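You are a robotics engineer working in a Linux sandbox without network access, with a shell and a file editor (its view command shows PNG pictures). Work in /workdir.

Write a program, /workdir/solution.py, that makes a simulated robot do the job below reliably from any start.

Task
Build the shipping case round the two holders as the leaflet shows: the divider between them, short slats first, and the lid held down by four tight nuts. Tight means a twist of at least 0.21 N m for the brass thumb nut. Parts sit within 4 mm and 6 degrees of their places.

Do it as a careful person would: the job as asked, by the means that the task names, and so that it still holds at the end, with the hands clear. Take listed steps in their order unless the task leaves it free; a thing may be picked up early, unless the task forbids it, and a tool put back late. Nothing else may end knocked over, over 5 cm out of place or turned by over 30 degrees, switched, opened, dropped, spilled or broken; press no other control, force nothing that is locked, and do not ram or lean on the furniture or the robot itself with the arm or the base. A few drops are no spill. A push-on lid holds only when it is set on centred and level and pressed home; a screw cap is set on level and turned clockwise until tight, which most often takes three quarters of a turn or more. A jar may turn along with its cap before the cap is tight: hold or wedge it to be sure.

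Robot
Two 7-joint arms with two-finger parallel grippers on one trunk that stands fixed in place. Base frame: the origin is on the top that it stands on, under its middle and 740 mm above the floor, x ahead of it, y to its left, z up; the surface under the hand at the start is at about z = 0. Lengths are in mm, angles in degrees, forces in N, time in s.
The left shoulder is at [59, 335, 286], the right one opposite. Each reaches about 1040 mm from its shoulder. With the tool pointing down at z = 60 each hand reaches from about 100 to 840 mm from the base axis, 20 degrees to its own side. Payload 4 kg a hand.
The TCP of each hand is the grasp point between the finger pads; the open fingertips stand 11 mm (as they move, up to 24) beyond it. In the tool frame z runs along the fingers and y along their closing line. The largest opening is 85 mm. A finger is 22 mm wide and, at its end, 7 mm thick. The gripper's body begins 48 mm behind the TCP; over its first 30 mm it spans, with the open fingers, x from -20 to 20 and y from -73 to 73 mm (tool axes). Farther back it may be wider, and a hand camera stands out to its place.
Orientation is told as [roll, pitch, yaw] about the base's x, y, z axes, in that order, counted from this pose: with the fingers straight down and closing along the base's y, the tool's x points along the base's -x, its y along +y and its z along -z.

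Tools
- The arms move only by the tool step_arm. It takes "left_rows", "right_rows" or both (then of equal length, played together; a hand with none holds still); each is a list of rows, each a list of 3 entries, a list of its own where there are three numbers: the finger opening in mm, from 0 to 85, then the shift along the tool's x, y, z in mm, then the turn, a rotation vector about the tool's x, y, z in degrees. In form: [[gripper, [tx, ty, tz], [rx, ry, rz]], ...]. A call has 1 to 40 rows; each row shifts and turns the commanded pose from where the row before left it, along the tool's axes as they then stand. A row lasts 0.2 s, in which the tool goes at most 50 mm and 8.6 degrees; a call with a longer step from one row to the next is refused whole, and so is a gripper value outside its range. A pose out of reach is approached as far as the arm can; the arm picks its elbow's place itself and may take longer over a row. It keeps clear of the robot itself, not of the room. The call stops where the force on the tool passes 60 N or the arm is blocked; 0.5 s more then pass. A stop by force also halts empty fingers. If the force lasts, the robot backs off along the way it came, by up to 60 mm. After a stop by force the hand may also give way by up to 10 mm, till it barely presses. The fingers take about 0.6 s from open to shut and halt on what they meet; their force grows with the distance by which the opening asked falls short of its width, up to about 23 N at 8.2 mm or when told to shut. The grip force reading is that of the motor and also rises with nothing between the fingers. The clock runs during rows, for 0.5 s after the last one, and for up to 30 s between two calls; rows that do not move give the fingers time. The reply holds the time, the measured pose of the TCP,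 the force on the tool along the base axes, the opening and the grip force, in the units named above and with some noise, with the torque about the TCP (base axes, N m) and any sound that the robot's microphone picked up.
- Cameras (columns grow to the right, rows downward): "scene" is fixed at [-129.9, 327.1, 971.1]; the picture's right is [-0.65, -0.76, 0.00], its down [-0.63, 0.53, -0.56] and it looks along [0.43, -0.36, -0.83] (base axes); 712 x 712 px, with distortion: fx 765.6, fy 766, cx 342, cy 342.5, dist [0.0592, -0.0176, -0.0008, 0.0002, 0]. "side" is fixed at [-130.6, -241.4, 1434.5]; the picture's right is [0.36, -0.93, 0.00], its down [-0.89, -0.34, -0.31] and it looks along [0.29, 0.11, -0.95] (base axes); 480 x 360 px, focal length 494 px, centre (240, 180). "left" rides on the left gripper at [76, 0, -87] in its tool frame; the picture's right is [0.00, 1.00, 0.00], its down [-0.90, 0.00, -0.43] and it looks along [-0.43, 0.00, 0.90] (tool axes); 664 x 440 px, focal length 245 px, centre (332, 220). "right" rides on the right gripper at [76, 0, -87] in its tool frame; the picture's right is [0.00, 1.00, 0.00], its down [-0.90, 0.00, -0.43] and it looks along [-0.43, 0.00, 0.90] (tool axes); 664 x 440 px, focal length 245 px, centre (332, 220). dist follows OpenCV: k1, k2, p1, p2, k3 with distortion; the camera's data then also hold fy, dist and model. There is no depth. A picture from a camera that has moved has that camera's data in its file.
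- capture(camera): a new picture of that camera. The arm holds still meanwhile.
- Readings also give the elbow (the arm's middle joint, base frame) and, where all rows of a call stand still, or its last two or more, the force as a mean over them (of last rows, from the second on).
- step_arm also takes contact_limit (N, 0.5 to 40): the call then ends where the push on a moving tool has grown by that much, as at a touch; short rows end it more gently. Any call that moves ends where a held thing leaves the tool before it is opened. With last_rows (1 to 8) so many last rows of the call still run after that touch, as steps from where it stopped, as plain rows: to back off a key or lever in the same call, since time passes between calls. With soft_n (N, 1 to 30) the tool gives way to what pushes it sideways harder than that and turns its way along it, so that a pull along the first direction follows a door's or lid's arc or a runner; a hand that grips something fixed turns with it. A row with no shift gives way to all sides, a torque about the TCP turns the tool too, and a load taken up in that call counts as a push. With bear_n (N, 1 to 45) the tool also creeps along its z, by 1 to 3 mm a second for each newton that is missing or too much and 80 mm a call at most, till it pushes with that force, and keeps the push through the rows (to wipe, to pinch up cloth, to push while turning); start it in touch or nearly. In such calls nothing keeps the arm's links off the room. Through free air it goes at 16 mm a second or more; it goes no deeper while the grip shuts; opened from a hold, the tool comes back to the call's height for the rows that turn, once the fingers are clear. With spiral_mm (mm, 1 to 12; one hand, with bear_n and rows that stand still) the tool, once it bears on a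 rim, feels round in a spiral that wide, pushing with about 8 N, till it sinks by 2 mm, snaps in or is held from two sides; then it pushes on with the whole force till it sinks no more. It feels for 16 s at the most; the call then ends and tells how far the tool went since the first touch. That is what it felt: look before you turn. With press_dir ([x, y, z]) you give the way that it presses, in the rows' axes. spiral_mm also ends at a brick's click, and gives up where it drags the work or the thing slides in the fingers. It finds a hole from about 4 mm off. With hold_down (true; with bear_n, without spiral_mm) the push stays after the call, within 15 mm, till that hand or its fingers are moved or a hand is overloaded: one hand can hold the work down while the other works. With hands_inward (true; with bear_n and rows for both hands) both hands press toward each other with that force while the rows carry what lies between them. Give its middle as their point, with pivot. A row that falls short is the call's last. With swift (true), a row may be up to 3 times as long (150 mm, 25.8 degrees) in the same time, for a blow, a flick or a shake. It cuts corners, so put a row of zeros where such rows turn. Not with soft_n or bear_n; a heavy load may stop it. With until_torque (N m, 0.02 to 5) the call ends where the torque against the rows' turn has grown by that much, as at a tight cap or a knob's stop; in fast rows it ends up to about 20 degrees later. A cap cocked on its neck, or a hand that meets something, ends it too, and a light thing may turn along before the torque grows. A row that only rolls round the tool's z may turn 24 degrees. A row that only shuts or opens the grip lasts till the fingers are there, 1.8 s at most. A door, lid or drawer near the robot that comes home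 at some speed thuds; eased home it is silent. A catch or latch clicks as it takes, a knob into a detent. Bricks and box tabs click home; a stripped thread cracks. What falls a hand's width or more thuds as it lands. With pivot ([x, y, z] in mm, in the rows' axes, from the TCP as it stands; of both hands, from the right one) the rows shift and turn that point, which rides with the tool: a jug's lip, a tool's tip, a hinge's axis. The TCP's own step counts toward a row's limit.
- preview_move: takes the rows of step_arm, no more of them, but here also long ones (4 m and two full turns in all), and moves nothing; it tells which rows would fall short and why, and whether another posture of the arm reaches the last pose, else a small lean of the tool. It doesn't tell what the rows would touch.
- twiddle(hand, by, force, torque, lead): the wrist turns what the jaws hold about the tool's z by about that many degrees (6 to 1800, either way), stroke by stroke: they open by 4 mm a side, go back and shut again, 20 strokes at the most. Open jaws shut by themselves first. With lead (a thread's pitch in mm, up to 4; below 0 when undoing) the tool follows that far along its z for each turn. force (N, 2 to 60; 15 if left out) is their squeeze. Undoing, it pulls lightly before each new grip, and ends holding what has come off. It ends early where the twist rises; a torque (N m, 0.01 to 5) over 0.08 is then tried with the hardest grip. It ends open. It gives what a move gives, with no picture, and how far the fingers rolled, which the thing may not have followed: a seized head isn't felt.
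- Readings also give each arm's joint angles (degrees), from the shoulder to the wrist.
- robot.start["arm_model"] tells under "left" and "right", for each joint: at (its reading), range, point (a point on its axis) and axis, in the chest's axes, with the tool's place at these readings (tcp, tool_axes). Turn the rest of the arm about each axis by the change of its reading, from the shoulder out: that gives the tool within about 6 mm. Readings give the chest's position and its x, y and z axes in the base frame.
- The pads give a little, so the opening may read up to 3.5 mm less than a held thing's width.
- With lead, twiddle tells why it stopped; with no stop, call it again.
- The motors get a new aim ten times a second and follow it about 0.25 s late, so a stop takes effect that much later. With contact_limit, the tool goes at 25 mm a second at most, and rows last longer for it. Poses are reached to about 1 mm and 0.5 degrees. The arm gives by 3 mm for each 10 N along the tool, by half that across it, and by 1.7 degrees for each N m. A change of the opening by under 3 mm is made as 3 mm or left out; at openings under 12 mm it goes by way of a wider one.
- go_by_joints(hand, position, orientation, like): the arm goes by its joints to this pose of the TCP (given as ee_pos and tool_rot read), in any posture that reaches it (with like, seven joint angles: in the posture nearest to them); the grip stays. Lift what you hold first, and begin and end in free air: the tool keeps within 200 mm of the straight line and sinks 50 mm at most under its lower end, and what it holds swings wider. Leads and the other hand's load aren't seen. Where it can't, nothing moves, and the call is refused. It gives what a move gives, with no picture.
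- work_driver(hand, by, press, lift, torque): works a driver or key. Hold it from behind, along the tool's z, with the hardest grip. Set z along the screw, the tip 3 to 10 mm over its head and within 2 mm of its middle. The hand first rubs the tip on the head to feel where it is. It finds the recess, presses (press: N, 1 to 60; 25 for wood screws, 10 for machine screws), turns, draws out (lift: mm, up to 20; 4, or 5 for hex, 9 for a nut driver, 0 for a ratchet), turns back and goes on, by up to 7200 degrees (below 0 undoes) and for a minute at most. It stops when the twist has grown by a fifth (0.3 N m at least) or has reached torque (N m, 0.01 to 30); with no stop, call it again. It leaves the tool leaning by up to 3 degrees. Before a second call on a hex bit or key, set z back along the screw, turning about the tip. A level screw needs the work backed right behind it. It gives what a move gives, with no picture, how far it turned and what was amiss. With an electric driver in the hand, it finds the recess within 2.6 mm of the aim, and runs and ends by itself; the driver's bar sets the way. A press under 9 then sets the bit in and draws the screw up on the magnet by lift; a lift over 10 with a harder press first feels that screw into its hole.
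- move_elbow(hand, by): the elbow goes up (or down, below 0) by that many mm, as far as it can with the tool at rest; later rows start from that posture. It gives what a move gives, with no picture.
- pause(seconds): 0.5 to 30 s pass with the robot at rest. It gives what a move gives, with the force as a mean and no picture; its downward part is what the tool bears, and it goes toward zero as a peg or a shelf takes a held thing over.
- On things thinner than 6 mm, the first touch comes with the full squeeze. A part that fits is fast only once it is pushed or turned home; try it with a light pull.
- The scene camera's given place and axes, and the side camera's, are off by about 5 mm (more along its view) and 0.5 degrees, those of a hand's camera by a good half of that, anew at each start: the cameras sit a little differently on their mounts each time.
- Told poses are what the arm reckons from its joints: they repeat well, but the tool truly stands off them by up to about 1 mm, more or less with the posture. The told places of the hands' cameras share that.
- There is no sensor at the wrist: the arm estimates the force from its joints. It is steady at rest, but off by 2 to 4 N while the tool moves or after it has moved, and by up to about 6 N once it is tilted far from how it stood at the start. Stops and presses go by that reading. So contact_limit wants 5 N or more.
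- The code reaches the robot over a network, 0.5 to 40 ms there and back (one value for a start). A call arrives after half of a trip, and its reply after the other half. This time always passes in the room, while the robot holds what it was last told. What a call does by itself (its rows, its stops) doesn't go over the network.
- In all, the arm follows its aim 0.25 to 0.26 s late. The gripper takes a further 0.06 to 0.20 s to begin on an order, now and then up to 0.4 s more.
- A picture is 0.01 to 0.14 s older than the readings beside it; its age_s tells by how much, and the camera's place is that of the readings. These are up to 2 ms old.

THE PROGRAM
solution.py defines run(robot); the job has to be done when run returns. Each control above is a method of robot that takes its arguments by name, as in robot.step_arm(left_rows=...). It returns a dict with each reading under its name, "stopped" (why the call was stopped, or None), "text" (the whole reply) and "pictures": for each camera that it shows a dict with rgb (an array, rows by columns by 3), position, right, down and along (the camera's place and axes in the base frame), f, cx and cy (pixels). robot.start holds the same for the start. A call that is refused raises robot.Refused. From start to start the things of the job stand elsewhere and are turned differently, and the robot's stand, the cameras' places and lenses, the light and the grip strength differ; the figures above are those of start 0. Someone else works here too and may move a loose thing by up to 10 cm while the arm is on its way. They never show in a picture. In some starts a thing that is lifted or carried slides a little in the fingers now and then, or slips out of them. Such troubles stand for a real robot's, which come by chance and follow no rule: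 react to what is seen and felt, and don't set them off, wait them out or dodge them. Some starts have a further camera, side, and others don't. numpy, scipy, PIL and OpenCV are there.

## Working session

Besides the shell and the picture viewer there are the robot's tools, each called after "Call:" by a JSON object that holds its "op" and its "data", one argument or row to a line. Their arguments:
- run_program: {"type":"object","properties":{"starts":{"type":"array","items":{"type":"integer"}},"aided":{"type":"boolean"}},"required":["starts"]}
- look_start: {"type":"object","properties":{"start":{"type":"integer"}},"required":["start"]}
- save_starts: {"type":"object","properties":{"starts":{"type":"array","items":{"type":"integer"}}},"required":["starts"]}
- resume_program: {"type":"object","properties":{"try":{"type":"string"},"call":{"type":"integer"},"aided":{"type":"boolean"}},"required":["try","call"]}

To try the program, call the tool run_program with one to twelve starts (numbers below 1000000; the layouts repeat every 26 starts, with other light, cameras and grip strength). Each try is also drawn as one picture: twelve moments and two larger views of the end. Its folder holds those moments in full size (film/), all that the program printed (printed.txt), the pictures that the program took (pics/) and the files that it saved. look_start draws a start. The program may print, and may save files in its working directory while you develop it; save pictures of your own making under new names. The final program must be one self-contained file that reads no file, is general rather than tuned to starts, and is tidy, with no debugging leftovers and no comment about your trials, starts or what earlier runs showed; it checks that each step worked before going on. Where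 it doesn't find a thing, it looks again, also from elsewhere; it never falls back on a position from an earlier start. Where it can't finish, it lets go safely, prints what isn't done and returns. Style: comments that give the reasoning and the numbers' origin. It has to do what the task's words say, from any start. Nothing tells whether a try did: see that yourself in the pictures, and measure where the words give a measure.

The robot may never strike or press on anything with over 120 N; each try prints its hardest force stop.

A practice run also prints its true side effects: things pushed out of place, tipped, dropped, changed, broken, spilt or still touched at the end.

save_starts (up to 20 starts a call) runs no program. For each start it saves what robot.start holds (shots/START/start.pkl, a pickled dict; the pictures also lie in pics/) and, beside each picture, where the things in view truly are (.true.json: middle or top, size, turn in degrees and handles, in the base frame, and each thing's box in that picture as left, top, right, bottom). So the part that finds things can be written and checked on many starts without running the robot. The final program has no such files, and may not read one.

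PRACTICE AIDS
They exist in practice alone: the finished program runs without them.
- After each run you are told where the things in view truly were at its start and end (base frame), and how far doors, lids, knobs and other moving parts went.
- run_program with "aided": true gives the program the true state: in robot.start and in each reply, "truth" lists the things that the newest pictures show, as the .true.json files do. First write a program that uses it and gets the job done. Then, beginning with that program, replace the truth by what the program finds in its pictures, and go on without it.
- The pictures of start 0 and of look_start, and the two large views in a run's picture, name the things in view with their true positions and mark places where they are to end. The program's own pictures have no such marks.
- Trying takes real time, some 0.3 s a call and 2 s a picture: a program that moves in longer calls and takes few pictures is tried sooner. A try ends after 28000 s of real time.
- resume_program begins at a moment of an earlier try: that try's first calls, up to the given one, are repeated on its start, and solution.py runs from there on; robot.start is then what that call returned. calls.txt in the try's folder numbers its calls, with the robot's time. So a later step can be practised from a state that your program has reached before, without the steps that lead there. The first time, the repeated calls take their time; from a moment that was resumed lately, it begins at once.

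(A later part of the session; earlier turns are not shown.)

```bash
cd /workdir && sed -n 1,380p dev/p4_job.py
```

```text
# ---------------------------------------------------------------- planning

def pinch(bottom, top, width, tilt):
    """The tool on an upright bar: as deep as 3 mm over its bottom, so that the bar doesn't swing
    in the pads (which are 22 mm wide), and leaning by tilt with the pads centred on the bar."""
    tip = bottom + 3 + 11 * np.sin(np.radians(tilt))
    return pose(-(top - tip) / 2 * np.tan(np.radians(tilt)), 0, tip, pitch=tilt) @ DOWN @ pose(z=-tip_reach(width))


def grasps(shape, awkward):
    """Tool poses in the part's frame, each with a cost. A lean of about 20 degrees lifts the camera
    over the part, and lets the arm fold far enough to reach the table beside its own shoulder.
    The awkward ones are for a part that can't be had by the others."""
    turns, offsets = [pose(), pose(yaw=180)], (-30, 30) if awkward else (0,)
    if shape is HOLDER:                 # by a wide board, which leans outward
        wall = pose(0, 35.6, 140, roll=-HOLDER_TAPER)
        return [(turn @ wall @ flip @ pose(pitch=tilt) @ DOWN, abs(tilt) / 30)
                for turn in turns for flip in turns for tilt in ((-15, 27) if awkward else (0, 15))]
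    if shape is DIVIDER:
        return [(turn @ pose(z=DIVIDER_HEIGHT - 2, pitch=tilt) @ DOWN, 0)
                for turn in turns for tilt in ((-18, 18) if awkward else (0,))]
    if shape is NUT:
        return [(pose(yaw=yaw) @ pinch(-0.5, NUT_HEIGHT, shape.width, tilt), tilt / 15)
                for yaw in range(0, 360, 20) for tilt in ((15, 28) if awkward else (0,))]
    bottom, top = (LID_THICKNESS, HANDLE_TOP) if shape is LID else (0, SLAT_HEIGHT)
    return [(turn @ pose(x=offset) @ pinch(bottom, top, shape.width, tilt), abs(tilt - 20) / 25)
            for turn in turns for offset in offsets for tilt in (0, 10, 20, 27, 34)]


def odd_grasps(part):
    """Every way to close the fingers on a part, however it lies: the tool's pose in the part's
    frame, the width gripped, and a cost for leaning, for gripping off the middle and for a shallow grip."""
    middle = part.shape.edges[:, :3].mean(axis=0)
    for (hold, width), pitch, yaw, depth in itertools.product(part.shape.holds, range(0, 360, 15), (0, 180), (-1, 2.5, 6, 10)):
        grasp = hold @ pose(pitch=pitch) @ pose(z=depth - tip_reach(width), yaw=yaw)
        yield grasp, width, 4 + 4 * (part.pose @ grasp)[2, 2] + np.linalg.norm(hold[:3, 3] - middle) / 50 + (10 - depth) / 8


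def tipping_grasps(shape):
    """The ways to grip a fallen nut so that it can be set down a quarter turn nearer to upright: the tool's pose,
    the width gripped, a cost, and the nut as it is to rest then, both posed in its present frame. The tool leans
    one way to take it and the other way to set it down; both times a corner of the pads is 2 mm over the table."""
    k = NUT_SHAPES.index(shape)
    for yaw in range(0, 1 if shape.period else 360, 20):
        tipped = Part(NUT_SHAPES[k - 1], pose(yaw=yaw) @ NUT_LIES[k] @ inverse(NUT_LIES[k - 1]))
        for lean, flip in ((60, 0), (50, 0), (40, 180), (30, 180)):
            after, before = 2 + 11 * np.cos(np.radians(lean)), 2 + 11 * np.sin(np.radians(lean))
            tip = pose(yaw=yaw) @ pose(after - carry(NUT_LIES[k - 1], 10 * Z)[2], 0, before, pitch=lean)
            yield tip @ pose(z=tip_reach(NUT.width), yaw=flip) @ DOWN, NUT.width, (60 - lean) / 20, tipped


def upward(tool):
    """The steepest way up in the plane of the pads: along it the fingers slide clear of a part."""
    return unit(Z - tool[2, 1] * tool[:3, 1])


# meeting: where the hand holds the part out and the grasp by which the other one takes it, if it changes hands;
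# tipped: how it is set down again, if it is a fallen nut
Plan = collections.namedtuple("Plan", "cost arm part grasp width opening meeting tipped", defaults=[None, None])


class Step:
    """One part to put in. seat is its pose in the case's frame; its underside meets what guides
    it at the height entry, and it is let go at the height release."""

    def __init__(self, shape, seat, entry, release=None):
        self.shape, self.seat, self.entry = shape, seat, entry
        self.release = seat[2, 3] if release is None else release


class Tightening:
    """A nut on its rod that is to be run down to its seat and tightened."""
    shape = None

    def __init__(self, seat):
        self.seat = seat


def leaflet_steps():
    steps = [Step(DIVIDER, pose(z=FLOOR_TOP), RAIL_TOP)]
    steps += [Step(HOLDER, pose(0, side * HOLDER_Y, FLOOR_TOP), BLOCK_TOP) for side in (1, -1)]
    # No finger fits beside the holders, so a slat is let go just over their rims, once the rods
    # are right through it; they guide it the rest of the way.
    free = HOLDER_HEIGHT + FLOOR_TOP - 1
    for layer in range(3):
        z = FLOOR_TOP + 2 * layer * SLAT_HEIGHT
        steps += [Step(SHORT, pose(0, side * ROD_Y, z), ROD_TOP, free) for side in (1, -1)]
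        steps += [Step(LONG, pose(side * ROD_X, 0, z + SLAT_HEIGHT, yaw=90), ROD_TOP, free) for side in (1, -1)]
    steps.append(Step(LID, pose(z=LID_SEAT, yaw=90), ROD_TOP))
    for x, y in RODS:
        steps += [Step(NUT, pose(x, y, THREAD_TOP), ROD_TOP), Tightening(pose(x, y, NUT_SEAT))]
    return steps


# x, y, z, pitch and yaw for the left hand, mirrored for the right one. The camera looks on its half
# of the table from all round, which is what shows how it is mounted.
SURVEY = [(400, 470, 270, 25, 10), (500, 400, 320, 15, 70), (420, 430, 290, 0, 150),
          (410, 250, 260, 10, 130), (330, 170, 270, 20, 60), (480, 130, 330, 20, 0)]
# How far a fit may move a part between the flat pads, if it is held fast and if it has slid
STEADY, SLID = (1.0, 0.7, 0.7, 0.3, 0.3, 0.4), (4, 1.0, 3, 0.3, 4, 0.5)
SEATED = (1.5, 1.5, 1, 0.5, 0.5, 1)     # the play that a part has in the case
ASTRAY = (3, 3, 3, 2, 2, 2)             # how far a fit may move a part that may lie any way
HOVER, STAND_OFF = 42, 130              # a hand pauses this far from a part, and from the other hand's
STROKE = 330                            # the last joint's range is 350 degrees
BOARDS = [HOLDER, DIVIDER, LID, SHORT, LONG]        # the tall ones are looked for first, since they hide the others


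# ---------------------------------------------------------------- the job

class Job:
    def __init__(self, robot):
        self.arms = [Arm(robot, "right"), Arm(robot, "left")]
        self.steps = leaflet_steps()    # those still to do
        self.case = None
        self.built = []                 # parts in the case, posed in its frame
        self.tight = []                 # tightenings that no later one has put in doubt
        self.loose = []                 # parts on the table
        self.fixed = joined()           # all else that takes up room
        self.stale = list(self.arms)    # the arms whose half of the table wants a new look
        self.busy = self.arms[0]
        self.taken_from = None          # where the part in the fingers lay, unless it has changed hands
        self.awaited = None             # the step whose part has been over its place, but not yet seen in it
        self.tried = []                 # the grasps that were tried for this step
        self.setbacks = 0               # of this step
        # The arms' columns, the camera mast and the wall behind the table
        for x, y, _ in [arm.shoulder for arm in self.arms] + [(0, 0, 0)]:
            self.keep_clear_of(box((x - 50, x + 50), (y - 50, y + 50), (0, 340)))
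        self.keep_clear_of(box((670, 900), (-1000, 1000), (0, 1000)))

    # ---- what is where

    def keep_clear_of(self, solid):
        self.fixed = joined(self.fixed, solid)
        for arm in self.arms:
            arm.keep_out = self.fixed

    def in_case(self):
        return moved(solids_of(self.built), self.case.pose)

    def obstacles(self, but=None):
        parts = [part for part in self.loose + [self.case] if part is not but]
        return joined(solids_of(parts), self.in_case(), self.fixed)

    def lying(self, shape):
        return [part for part in self.loose if part.shape.name == shape.name]

    def missing(self, shape):
        return sum(step.shape is shape for step in self.steps) - len(self.lying(shape))

    def lid_is_on(self):
        return any(part.shape is LID for part in self.built)

    def other(self, arm):
        return self.arms[arm is self.arms[0]]

    def make_way_for(self, arm):
        self.busy = arm
        self.other(arm).park()

    def survey(self, arm):
        """Looks over the arm's half of the table and notes afresh what lies there. After each
        setback it looks from other places."""
        self.make_way_for(arm)
        arm.grip, views = 85.0, []
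        aside = carry(pose(yaw=137 * self.setbacks), min(12 * self.setbacks, 36) * X)
        tools = [pose(x, y * arm.side, z, 0, pitch, yaw * arm.side) @ DOWN for x, y, z, pitch, yaw in SURVEY]
        if arm.slipped_at is not None:  # and from all round the place where something fell
            spot = pose(np.clip(arm.slipped_at[0], 340, 440), np.clip(arm.slipped_at[1], -520, 520), 310)
            middle = arm.middle_yaw(spot @ DOWN)
            tools += [spot @ pose(yaw=middle - turn * arm.side) @ pose(x=-90) @ DOWN for turn in range(150, -151, -60)]
        for tool in (shifted(tool, aside) for tool in tools):
            if arm.strain(tool) < 1:
                arm.travel(tool)
                views.append(arm.look())
        if not arm.calibrated:
            arm.mount, sightings = calibrate(views)
            if sightings < 25:
                raise Trouble(f"the {arm.name} camera saw too few holes to be calibrated")
            arm.calibrated = True
            for view in views:
                view.camera = view.told @ twist(arm.mount)
        self.find_case(views)
        self.find_parts(arm, views)
        if self.other(arm).calibrated:  # both halves have been seen
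            self.find_strays(views)
        if self.awaited:
            self.find_in_case(self.awaited, views)
        if all(self.missing(shape) <= 0 for shape in ([NUT] if self.lid_is_on() else BOARDS)):
            arm.slipped_at = None

    def find_case(self, views):
        """The parts in it hide more and more of the case, so it is looked for by all that shows from above."""
        rows = np.array([row for part in [Part(CASE, pose())] + self.built for row in placed(part.shape.edges, part.pose)])
        whole = Shape("case", [rows[~hidden(rows[:, :3], 2000 * Z, solids_of(self.built))]])
        fits, guesses = [], [part.pose for part in candidates(whole, views, (230, 580, -300, 300), 6)]
        for guess in guesses + ([self.case.resting()] if self.case else []):
            guess = guess @ pose(yaw=180 * (guess[0, 0] < 0))       # it looks the same both ways round
            fits.append(fit(whole, guess, views, solids=moved(solids_of(self.built), guess)))
        best = max(fits, key=lambda part: part.support, default=None)
        if best is None or best.support < CASE.least:
            raise Trouble("the case wasn't found")
        best.shape = CASE
        if self.case is None:           # the leaflet stands behind it, a little to a side, and leans back
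            fits = [fit(LEAFLET, pose(*best.pose[:2, 3] + (94, aside), pitch=30), views, (6, 6, 0.1, 0.1, 0.5, 1),
                        best.solids(), FAR) for aside in range(-80, 81, 8)]
            self.keep_clear_of(max(fits, key=lambda part: part.support).solids())
        self.case = best

    def find_parts(self, arm, views):
        middle = self.case.pose[1, 3]
        region = (110, 660, *sorted((middle - 110 * arm.side, 690 * arm.side)))
        self.loose = [part for part in self.loose if (part.pose[1, 3] - middle) * arm.side < 0]
        for shape in BOARDS + [NUT]:
            count = sum(step.shape is shape for step in self.steps)
            if count == 0:
                continue
            others = [part for part in self.loose if part not in self.lying(shape)]
            solids = joined(solids_of(others), self.in_case(), self.case.solids(), self.fixed)
            guesses = candidates(shape, views, region, 2 * count + 5)
            if self.lid_is_on():        # from now on a nut may have fallen
                guesses += nut_candidates(views, region, solids)
            for part in detect(guesses, views, count, solids):
                self.loose = [old for old in self.loose if old in others or apart(old.pose, part.pose) > 12] + [part]

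    def find_strays(self, views):
        """A part that is missing has fallen over, or onto something. There its edges may show poorly,
        so less is asked of them once the work has got stuck."""
        shapes = [shape for shape in BOARDS if self.missing(shape) > 0]
        strays = stray_edges(views, self.loose, self.obstacles()) if shapes else []
        leniency = 0.04 * np.clip(self.setbacks - 2, 0, 3)
        for shape in shapes:
            self.loose += detect_astray(shape, views, strays, self.missing(shape), self.obstacles(), leniency)
        x, y, _ = self.case.pose[:3, 3]
        for level, dx, dy in ((NUT_SEAT, 70, 108), (LID_SEAT + HANDLE_TOP, 14, 54)):      # the lid and its handle
            if self.lid_is_on() and self.missing(NUT) > 0:
                guesses = nut_candidates(views, (x - dx, x + dx, y - dy, y + dy), self.obstacles(), level)
                self.loose += detect(guesses, views, self.missing(NUT), self.obstacles())

    def find_in_case(self, step, views):
        """A part that was lost over its place counts as put in if it shows there more plainly than anywhere else."""
        seat, others = self.case.pose @ step.seat, sum(later.shape is step.shape for later in self.steps) - 1
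        rivals = sorted((part for part in self.lying(step.shape) if apart(part.pose, seat) > 8), key=lambda part: -part.support)
        if self.in_place(step, views, [part.support for part in rivals[others:]]):
            self.loose = [part for part in self.loose if part not in self.lying(step.shape)] + rivals[:others]
            self.finish(step)

    @staticmethod
    def locate_part(part, views, solids):
        """Brings the pose of a loose part up to date."""
        new = fit(part.shape, part.resting(), views, ASTRAY if part.astray else LYING, solids, FAR)
        if new.support < part.shape.least - (0.2 if part.astray else 0.1) or woodenness(new, views, solids) < 0.6:
            raise Trouble(f"the {part.shape.name} isn't where it was")
        part.pose = new.pose

    def locate_case(self, views):
        """Brings the case's pose up to date. The newest picture has to bear that out by itself, if
        it shows enough, or else the case was moved after the others were taken."""
        solids = self.in_case()
        new = fit(CASE, self.case.resting(), views, solids=solids, reaches=FAR)
        support = new.support
        if len(views) > 1 and len(usable_edges(views[-1], CASE.edges, new.pose, solids)) > 40:
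            support = fit(CASE, new.pose, views[-1:], (1, 1, 0.3, 0.1, 0.1, 0.5), solids, (2.5, 1.5, 1.5)).support
        if min(support, new.support) < CASE.least:
            raise Trouble("the case isn't where it was")
        self.case = new

    @staticmethod
    def locate_load(arm):
        """Takes a picture and finds how the part now lies in the fingers. One picture tells little of
        its depth and swing between the pads, so it counts as unmoved unless another pose fits better,
        and the more so the farther off that is."""
        view = arm.look()
        shape, held, inside = arm.load.shape, arm.load.pose, [view.in_hand()]
        best = fit(shape, held, inside, STEADY)
        down = unit(-arm.tool[2, :3] * (1, 0, 1))       # the way its weight draws it between the pads
        guesses = [pose(*slide * down + 12 * Z, pitch=swing) @ pose(z=-12) @ held
                   for slide in (0, 6, 12) for swing in ((0, -8, 8, -16, 16) if best.support < 0.6 else (0,))]

        def merit(part):
            change = np.linalg.norm(untwist(inverse(held) @ part.pose).reshape(2, 3), axis=1)
            return part.support - change @ (0.005, 0.025)

        other = max((fit(shape, guess, inside, SLID, reaches=(10, *FAR)) for guess in guesses), key=merit)
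        if merit(other) > merit(best) + 0.08:
            best = other
        if best.support < 0.35:
            raise Trouble(f"the {shape.name} can't be made out in the fingers")
        arm.load, view.load = best, best.solids()
        return view

    # ---- taking a part from the table

    def tool_at(self, seat, held, height):
        """The tool's pose that has the held part over its seat, with its underside at that height."""
        return self.case.pose @ shifted(seat, (height - seat[2, 3]) * Z) @ inverse(held)

    def seats(self, arm, step, held):
        """The part fits either way round (a nut any way): for each way that the arm can manage in
        this grip, its cost, the tool's yaw and the seat."""
        options = []
        solids = joined(self.case.solids(), self.in_case(), self.fixed)
        for yaw in range(0, 360, step.shape.period or 20):
            seat = step.seat @ pose(yaw=yaw)
            low, high = (self.tool_at(seat, held, z) for z in (step.release, TRAVEL_Z + 10))
            strain = max(arm.strain(low), arm.strain(high))
            if strain < 1 and clearance(carry(low, hand_points(round(step.shape.width) + 8)), solids) > 0.5:
                options.append((3 * strain ** 12, arm.yaw(high), seat))
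        return options

    @staticmethod
    def easiest(seats, yaw):
        """Cost and pose of the best of the seats for a tool that comes from this yaw."""
        return min(((cost + abs(there - yaw) / 400, seat) for cost, there, seat in seats),
                   key=lambda option: option[0], default=(np.inf, None))

    def approaches(self, arm, part, grasp, width):
        """The finger openings that have room on the way to this grasp, each after its cost. The tool
        leans by 63 degrees at most, which keeps the wrist and the forearm above the table's things."""
        frame = part.resting()
        tool = frame @ grasp
        if tool[2, 2] > -0.45 or carry(tool, hand_points(round(width)))[:, 2].min() < 1.5:
            return
        strain = max(arm.strain(tool), arm.strain(shifted(tool, TRAVEL_Z * Z)))
        if strain > 1:
            return
        cost = 3 * strain ** 12 + sum(3 * (not differ(tool, earlier)) + (apart(tool, earlier) < 20) / 2 for earlier in self.tried)
        way, solids = [shifted(tool, back * upward(tool)) for back in (0, HOVER / 2, HOVER)], self.obstacles(but=part)
        own = np.vstack([carry(inverse(there) @ frame, part.shape.edges[:, :3]) for there in way])
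        for opening in {min(round(width) + spare, 85) for spare in (20, 13, 8, 6)}:
            points = np.vstack([carry(there, hand_points(opening)) for there in way])
            room = min(clearance(points, solids), (opening - width) / 2)
            # The fingers' tapered backs may nudge a neighbour by 2 mm.
            if room > -2 and points[:, 2].min() > 1.5 and clearance(own, hand_solids(opening)) > 1:
                yield cost + 7 / (room + 2.5), opening

    def in_reach(self, arm, parts):
        """The parts on the arm's side of the case, or on it."""
        return [part for part in parts if arm.calibrated and (part.pose[1, 3] - self.case.pose[1, 3]) * arm.side > -110]

    def direct_plans(self, step, parts, awkward):
        """The ways for one hand to take one of the parts and set it in."""
        width = step.shape.width
        for arm in self.arms:
            near = self.in_reach(arm, parts)
            for grasp, cost in grasps(step.shape, awkward) if near else []:
                seats = self.seats(arm, step, inverse(grasp))
                for part in near if seats else []:
                    effort = cost + self.easiest(seats, arm.yaw(part.pose @ grasp))[0]
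                    effort += 2 * (step.shape is NUT and step.seat[1, 3] * arm.side < 0)    # each hand its own rods
                    for more, opening in self.approaches(arm, part, grasp, width):
                        yield Plan(effort + more, arm, part, grasp, width, opening)

    def tipping_plans(self, nuts):
        """The ways to take one of the nuts that don't lie upright. If it can't be tipped where it is,
        it is first moved as it lies."""
        for arm in self.arms:
            for nut in self.in_reach(arm, nuts):
                moves = [(grasp, width, 6 + cost, Part(nut.shape, pose())) for grasp, width, cost in odd_grasps(nut)]
                for grasp, width, cost, tipped in [*tipping_grasps(nut.shape), *moves]:
                    for more, opening in self.approaches(arm, nut, grasp, width):
                        yield Plan(3 + cost + more, arm, nut, grasp, width, opening, tipped=tipped)

    def meetings(self, giver, grasp, opening, takes, shape):
        """The ways to pass a part that is held by this grasp to the other hand, which may use one of
        the takes: each a cost, the giver's pose and the take. The hands meet over the middle of the
        table, pointing down and toward each other, each with its wrist on its own side."""
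        taker = self.other(giver)
        for take, cost in takes:
            room = min(clearance(carry(inverse(grasp) @ take @ pose(z=-back), hand_points(round(shape.width) + 20)),
                                 hand_solids(opening)) for back in (0, HOVER / 2))
            wrists = carry(grasp, -WRIST * Z) - carry(take, -WRIST * Z)
            if room < 10 or np.linalg.norm(wrists) < 220:
                continue
            turn = Rotation.align_vectors([giver.side * Y, -Z], [wrists, grasp[:3, 2] + take[:3, 2]], [np.inf, 1])[0]
            facing = twist(np.r_[0, 0, 0, turn.as_rotvec(degrees=True)]) @ pose(*-take[:3, 3])
            for x, z, yaw in itertools.product((340, 420), (340, 420), (-30, 0, 30)):
                frame = pose(x, 0, z, yaw=yaw) @ facing
                strain = max(arm.strain(frame @ tool @ pose(z=-back)) for back in (0, STAND_OFF)
                             for arm, tool in ((giver, grasp), (taker, take)))
                if strain < 0.95:
```

```bash
cd /workdir && sed -n 381,760p dev/p4_job.py
```

```text
                    yield cost + 3 * strain ** 6 + 20 / room + abs(yaw) / 100, (frame @ grasp, take)

    def two_handed_plans(self, step, parts):
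        """The best few ways for one hand to take a part as it can and pass it to the other."""
        for arm in self.arms:
            takes = [(take, cost + awkward) for awkward in (False, True) for take, cost in grasps(step.shape, awkward)
                     if self.seats(self.other(arm), step, inverse(take))]
            picks = [Plan(cost + more, arm, part, grasp, width, opening)
                     for part in self.in_reach(arm, parts) for grasp, width, cost in odd_grasps(part)
                     for more, opening in sorted(self.approaches(arm, part, grasp, width))[:1]]
            found = 0
            for plan in sorted(picks, key=lambda plan: plan.cost):
                cost, meeting = min(self.meetings(arm, plan.grasp, plan.opening, takes, step.shape),
                                    key=lambda option: option[0], default=(0, None))
                if meeting:
                    yield plan._replace(cost=plan.cost + cost, meeting=meeting)
                    found += 1
                if found > 20:
                    break

    def plan(self, step):
        """The simplest plan with most room to spare; after setbacks the less simple ones count too.
        A part that has gone astray is taken first, since it may lie on the others."""
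        parts = self.lying(step.shape)
        for group in ([part for part in parts if part.astray and self.setbacks < 4], parts):
            ready = [part for part in group if part.shape is step.shape]
            plans = list(self.direct_plans(step, ready, False))
            if not plans or self.setbacks > 1:
                plans += self.direct_plans(step, ready, True)
            if ready and (not plans or self.setbacks > 2):
                plans += self.two_handed_plans(step, ready)
            plans += self.tipping_plans([part for part in group if part not in ready])
            if plans:
                return min(plans, key=lambda plan: plan.cost)
        raise Trouble(f"no {step.shape.name} can be had")

    def seize(self, arm, part, grasp, width, back, solids):
        """Closes the fingers on the part, coming from the direction back. It may have been moved since
        it was last seen, so it is found again from afar, from close by and between the open fingers."""
        def aim(distance=0):
            return shifted(part.pose @ grasp, distance * back)

        views = [arm.look()]
        self.locate_part(part, views, solids)
        if np.linalg.norm((aim(HOVER) - arm.tool)[:3, 3]) > 20:
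            arm.move(aim(HOVER))
            views.append(arm.look())
            self.locate_part(part, views[-1:], solids)
            self.locate_part(part, views, solids)
        if arm.feel(aim()):
            raise Trouble(f"the fingers met something on the way to the {part.shape.name}")
        self.locate_part(part, [arm.look()] + views[-1:], solids)
        if np.linalg.norm((aim() - arm.tool)[:3, 3]) > 1.2:
            arm.feel(aim())
        arm.set_grip(0)
        if not -2.8 < arm.opening - width < 2.8 + width / 15:       # a tapered part is met where it is widest
            raise Trouble(f"the fingers didn't close on the {part.shape.name}")
        # Closing has squared the part to the pads; only its place in their plane is as it was.
        x, _, z, _, swing, _ = untwist(inverse(arm.tool) @ aim())
        arm.load = Part(part.shape, pose(x, 0, z, pitch=swing) @ inverse(grasp))

    def nut_way(self, arm):
        """A nut that falls bounces and rolls, and under the leaflet it can't be had. So it is first drawn
        back from the leaflet and then brought up to the case, and low over the table if there is room."""
        x, y, _ = (self.case.pose - arm.tool)[:3, 3]
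        back, along = min(x, 0) * X, (y - np.clip(y, -PLATE_Y - 110, PLATE_Y + 110)) * Y
        shares, bulk, solids = np.arange(5) / 4, arm.bulk(), self.obstacles()
        for lift in (40 * Z, TRAVEL_Z * Z):
            way = [shifted(arm.tool, lift + shift) for shift in (*np.outer(shares, back), *back + np.outer(shares[1:], along))]
            if all(arm.strain(tool) < 1 and clearance(carry(tool, bulk), solids) > 4 for tool in way + [arm.aloft(way[-1])]):
                return way
        return []

    def pick(self, plan):
        arm, part, tool = plan.arm, plan.part, plan.part.resting() @ plan.grasp
        self.make_way_for(arm)
        self.tried.append(tool)
        self.loose.remove(part)
        arm.grip = float(plan.opening)
        arm.travel(arm.aloft(shifted(tool, HOVER * upward(tool))))
        self.seize(arm, part, plan.grasp, plan.width, upward(tool), self.obstacles())
        self.taken_from = part.pose
        if part.shape is DIVIDER and not part.astray:       # its stand stays behind
            self.keep_clear_of(box((-45, 45), (-18, 18), (-STAND_BOTTOM, 22), part.pose))
        if not part.astray:
            way = [shifted(arm.tool, 25 * Z)] + (self.nut_way(arm) if part.shape is NUT else [])
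            arm.move(*way, arm.aloft(way[-1]))
        elif arm.feel(arm.aloft(shifted(arm.tool, 30 * Z)), 2 * TOUCH):
            raise Trouble(f"the {part.shape.name} is caught on something")

    def hand_over(self, giver, tool, take):
        """The giver holds its part out at that pose and the other hand takes it over."""
        taker = self.other(giver)
        giver.travel(tool)
        self.locate_load(giver)
        part = Part(giver.load.shape, giver.tool @ giver.load.pose, astray=True)
        try:
            taker.grip = part.shape.width + 20
            taker.travel(part.pose @ take @ pose(z=-STAND_OFF))
            self.seize(taker, part, take, part.shape.width, -taker.tool[:3, 2],
                       moved(hand_solids(round(giver.opening)), giver.tool))
            giver.load, self.taken_from, self.busy = None, None, taker
        finally:
            empty = taker if giver.load else giver
            empty.set_grip(min(empty.opening + 16, 85))
            empty.move(empty.tool @ pose(z=-STAND_OFF))
            empty.park()

    def fetch(self, step):
        """Gets a part for the step into the hand that is to set it in, and gives that arm. A fallen nut
        is righted first, which takes three moves at most."""
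        for _ in range(4):
            plan = self.plan(step)
            self.pick(plan)
            if plan.meeting:
                self.hand_over(plan.arm, *plan.meeting)
            if not plan.tipped:
                return self.busy
            plan.arm.load, self.taken_from = Part(plan.tipped.shape, plan.arm.load.pose @ plan.tipped.pose), None
            self.loose.append(self.put_back(plan.arm))
            self.clear_hands()
        raise Trouble("the nut doesn't come upright")

    # ---- putting it in

    def vantages(self, arm, view, hover):
        """Poses near hover from which, with that from hover itself, the camera sees all four rods
        past the fingers and their load. A nut is kept from over the gap behind the case."""
        rods = carry(self.case.pose, [(x, y, z) for x, y in RODS for z in np.linspace(40, ROD_TOP - 2, 24)])
        corners = carry(arm.load.pose, 1.25 * arm.load.shape.feet)

        def sight(tool):
            there = view.from_tool(tool)
            return (there.sees(rods, self.in_case()) / np.linalg.norm(rods - there.eye, axis=1)).reshape(4, -1).sum(1)

        tools = [shifted(hover, shift) for shift in itertools.product(*[(-150, -100, -50, 0, 50, 100, 150)] * 2, (15, 70))]
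        farthest = max(hover[0, 3], self.case.pose[0, 3] + ROD_X) if arm.load.shape is NUT else np.inf
        tools = [tool for tool in tools if arm.strain(tool) < 0.97 and tool[0, 3] <= farthest
                 and clearance(carry(tool, np.vstack([hand_points(20), corners])), self.fixed) > 30]
        sights, seen, chosen = [sight(tool) for tool in tools], sight(hover), []
        while tools and len(chosen) < 2 and (not chosen or seen.min() < 0.02):
            k = np.argmax([np.sum(np.sqrt(seen + more)) for more in sights])
            chosen.append(tools.pop(k))
            seen = seen + sights.pop(k)
        return sorted(chosen, key=lambda tool: apart(tool, arm.tool))

    def misfit(self, arm, seat):
        """How far the held part's feet are off their places sideways, and their heights."""
        feet = carry(inverse(self.case.pose) @ arm.tool @ arm.load.pose, arm.load.shape.feet)
        return np.linalg.norm((feet - carry(seat, arm.load.shape.feet))[:, :2], axis=1).max(), feet[:, 2]

    def line_up(self, arm, step):
        """Brings the held part to just over where it begins to engage; gives the seat aimed at."""
        view = self.locate_load(arm)
        _, seat = self.easiest(self.seats(arm, step, arm.load.pose), arm.yaw(arm.tool))
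        if seat is None:
            raise Trouble(f"the {step.shape.name} can't be brought to its place in this grip")
        views = []
        for tool in self.vantages(arm, view, self.tool_at(seat, arm.load.pose, TRAVEL_Z)):
            arm.travel(tool)
            views.append(arm.look())
        self.locate_case(views)
        self.awaited = step
        arm.travel(self.tool_at(seat, arm.load.pose, TRAVEL_Z))
        views.append(self.locate_load(arm))
        self.locate_case(views)
        if step.entry < ROD_TOP:
            if arm.feel(self.tool_at(seat, arm.load.pose, step.entry + 16)):
                raise Trouble(f"the {step.shape.name} met something on its way down")
            self.locate_case(views + [self.locate_load(arm)])
        # The joints stick by about 0.6 mm, so the aim is corrected in short moves that all go down.
        for gap in (9, 5, 3, 2):
            arm.feel(self.tool_at(seat, arm.load.pose, step.entry + gap))
            if gap < 9 and self.misfit(arm, seat)[0] < 0.8:
                break
        return seat

    def insert(self, arm, step):
        """Lowers the held part onto what guides it and lets go; False if it didn't engage."""
        seat = self.line_up(arm, step)
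        drops = step.release > step.seat[2, 3]
        for force in (TOUCH, 1.5 * TOUCH, 2 * TOUCH):
            arm.feel(self.tool_at(seat, arm.load.pose, step.release - (0 if drops else 3)), force)
            self.locate_load(arm)
            off, heights = self.misfit(arm, seat)
            if off < 4 and heights.max() < step.release + (8 if drops else 4):
                arm.load = None
                arm.set_grip(step.shape.width + 8)
                arm.move(arm.aloft(shifted(arm.tool, 30 * Z)))
                return True
            if off > 4 or heights.min() > step.entry - 4:
                break                   # it stands on the rim; if it only rubs, it is aimed anew and pushed on
        arm.feel(shifted(arm.tool, (step.entry + 5 - heights.min()) * Z), 2 * TOUCH)
        arm.move(arm.aloft(arm.tool))
        return False

    def in_place(self, step, views, to_beat=()):
        """Whether the pictures show the step's part in the case. The divider may lean in its slot until the
        holders stand beside it, and a slat may hang askew on the rods until the next layer lands on it."""
        leans = [pose(roll=lean) for lean in ((0, 1.5, -1.5, 3, -3, 4.5, -4.5) if step.shape is DIVIDER else (0,))]
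        hangs = [pose(z=lift, pitch=lean) for lift in np.arange(8, step.release - step.seat[2, 3] + 1, 8) for lean in (0, 3.5, -3.5)]
        return any(fit(step.shape, self.case.pose @ step.seat @ guess, views, SEATED, self.in_case()).support > max([0.6, *to_beat])
                   for guess in leans + hangs)

    def put_in(self, step):
        arm = self.fetch(step)
        if not any(self.insert(arm, step) for _ in range(4)):
            raise Trouble(f"the {step.shape.name} doesn't go in")
        if not self.in_place(step, [arm.look()]):
            arm.move(shifted(arm.tool, (-40, 0, 40)))
            if not self.in_place(step, [arm.look()]):
                raise Trouble(f"the {step.shape.name} isn't to be seen in its place")

    # ---- the nuts

    @staticmethod
    def holds_fast(arm):
        """Turns the nut with the full grip, in small steps. Once it stands still, its corners (it is 2 mm
        wider over them, every 45 degrees) force the pads apart: then it has had all the twist that
        the fingers can give. Gives the greatest twist read, or None if the nut just turned on."""
        idle, twists = arm.twist, []
        arm.set_grip(0)
        narrowest = arm.opening
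        while len(twists) < 7 or (len(twists) < 25 and max(twists[-2:]) > 0.3):
            arm.roll(7, THREAD_PITCH)
            twists.append(arm.twist - idle)
            if arm.opening > narrowest + 1.2:
                return max(twists)
            narrowest = min(narrowest, arm.opening)
        return None

    def locate_nut(self, step, views, play):
        """The nut on its rod, at whatever height; play is how far off the rod's place it may be."""
        guesses = [self.case.pose @ shifted(step.seat, lift * Z) for lift in (0, 4, THREAD_TOP - NUT_SEAT)]
        nut = max((fit(NUT, guess, views, (play, play, 4, 0.3, 0.3, 0.01), reaches=FAR)
                   for guess in guesses), key=lambda part: part.support)
        if nut.support < NUT.least - 0.1:
            raise Trouble("the nut isn't to be seen on its rod")
        return nut.pose

    def tighten(self, step):
        """Runs the nut down and tightens it, in strokes as long as the wrist's range."""
        arm = max(self.arms, key=lambda arm: arm.side * step.seat[1, 3])
        self.make_way_for(arm)
        grasp = self.case.pose @ step.seat @ pinch(0.5, NUT_HEIGHT, NUT.width, 0)
        first_yaw = arm.middle_yaw(grasp) + STROKE / 2 + 8 * arm.side

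        def turned():
            return (first_yaw - arm.yaw(arm.tool) + 10) % 360 - 10

        def look_from_both_sides():
            """Two pictures half a turn apart place the nut against the very axis that the hand turns about."""
            views = [arm.look()]
            arm.roll(-turned() if turned() > 130 else 180)
            return self.locate_nut(step, views + [arm.look()], 3)

        arm.grip = NUT.width + 9
        arm.travel(pose(*grasp[:3, 3] + 40 * Z, yaw=first_yaw - 180) @ DOWN)
        nut = look_from_both_sides()
        grasp = pose(*nut[:2, 3], grasp[2, 3], yaw=first_yaw) @ DOWN
        # Until it is about down by its height in the pictures, or the twist rises, it is just spun.
        free_strokes = int(360 * (nut[2, 3] + 0.5 - NUT_SEAT) / THREAD_PITCH // STROKE)
        for stroke in range(12):
            if arm.feel(grasp):
                raise Trouble("the fingers met something beside the nut")
            reached = self.holds_fast(arm) if stroke >= free_strokes else arm.set_grip(0)
            if reached is not None:
                break
            if abs(arm.opening - NUT.width - 1) > 3:
                raise Trouble("the fingers didn't close on the nut")
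            # The twist reading is noisy by up to 0.2 N m, so nothing less can end a stroke.
            if arm.roll(STROKE - turned(), THREAD_PITCH, until_torque=0.25):
                free_strokes = 0
            arm.set_grip(NUT.width + 9)
            arm.roll(-turned())
        else:
            raise Trouble("the nut doesn't get tight")
        arm.set_grip(NUT.width + 9)
        arm.move(shifted(arm.tool, 40 * Z))
        gap = look_from_both_sides()[2, 3] - NUT_SEAT
        print(f"A nut stands fast at {reached:.2f} N m, {gap:.1f} mm from its seat.")
        if gap > 3:
            raise Trouble("the nut binds before it is down")
        if stroke > 0:                  # it has drawn the stack together, which may have slackened the others
            self.steps += self.tight
            self.tight = []

    # ---- the whole job

    def finish(self, step):
        self.steps.remove(step)
        self.awaited, self.tried, self.setbacks = None, [], 0
        if isinstance(step, Tightening):
            self.tight.append(step)
            next(part for part in self.built if part.shape is NUT and apart(part.pose, step.seat) < 1).pose = step.seat
        else:
            self.built.append(Part(step.shape, step.seat))
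        if step.shape is LID:           # nuts are small and hide easily; now the table is clear
            self.stale = list(self.arms)

    def free_place(self, arm):
        """Where the held part has most room on the table, and can well be taken up again."""
        solids, bulk, held = self.obstacles(), arm.bulk(), inverse(arm.load.pose)
        onward = [grasp for grasp, *_ in tipping_grasps(arm.load.shape)] if arm.load.shape is NUT_SHAPES[1] else [held]

        def merit(place):
            def strain(grasp):
                return max(arm.strain(place @ grasp), arm.strain(shifted(place @ grasp, TRAVEL_Z * Z)))
            return clearance(carry(place @ held, bulk), solids) - 300 * max(strain(held), min(map(strain, onward))) ** 8

        return max((pose(x, y * arm.side, yaw=yaw) for x in range(250, 551, 60) for y in range(200, 501, 60)
                    for yaw in range(0, 360, 45)), key=merit)

    def put_back(self, arm):
        """Sets the held part down, where it was taken from if that will do, and gives it as it then lies.
        It goes down slowly all the way, since it may hang otherwise than is thought."""
        self.make_way_for(arm)
        load, place = arm.load, self.free_place(arm) if self.taken_from is None else self.taken_from
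        arm.travel(arm.aloft(place @ inverse(load.pose)))
        self.awaited = None
        arm.feel(shifted(place @ inverse(load.pose), -2 * Z))
        arm.load = None
        return Part(load.shape, place)

    def clear_hands(self):
        """Empties the hands and lifts them."""
        for arm in self.arms:
            if arm.load:
                self.put_back(arm)
            if arm.grip == 0:
                arm.set_grip(min(arm.opening + 9, 85))
            if differ(arm.tool, arm.aloft(arm.tool)):
                arm.move(arm.aloft(arm.tool))

    def attempt(self):
        """Does the next step, after a new look round if one is due."""
        try:
            self.clear_hands()
            while self.stale:
                self.survey(self.stale[0])
                self.stale = [arm for arm in self.stale if arm is not self.busy]
            step = self.steps[0]
            if isinstance(step, Tightening):
                self.tighten(step)
            else:
                self.put_in(step)
            self.finish(step)
        except (Trouble, self.arms[0].robot.Refused) as trouble:
            print(f"Looking again: {trouble}.")
            self.setbacks += 1
            other = self.other(self.busy)
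            self.stale = [self.busy, other] if other in self.stale or self.setbacks > 1 else [self.busy]

    def run(self):
        while self.steps and self.setbacks < 7:
            self.attempt()
        try:
            self.clear_hands()
            for arm in self.arms:
                arm.park()
        except Trouble as trouble:
            print(f"The hands couldn't be put away: {trouble}.")
        left = [step.shape.name if step.shape else "tightening of a nut" for step in self.steps]
        print(f"Not done: {', '.join(left)}." if left else "The case is built and its four nuts are tight.")


def run(robot):
    Job(robot).run()
```

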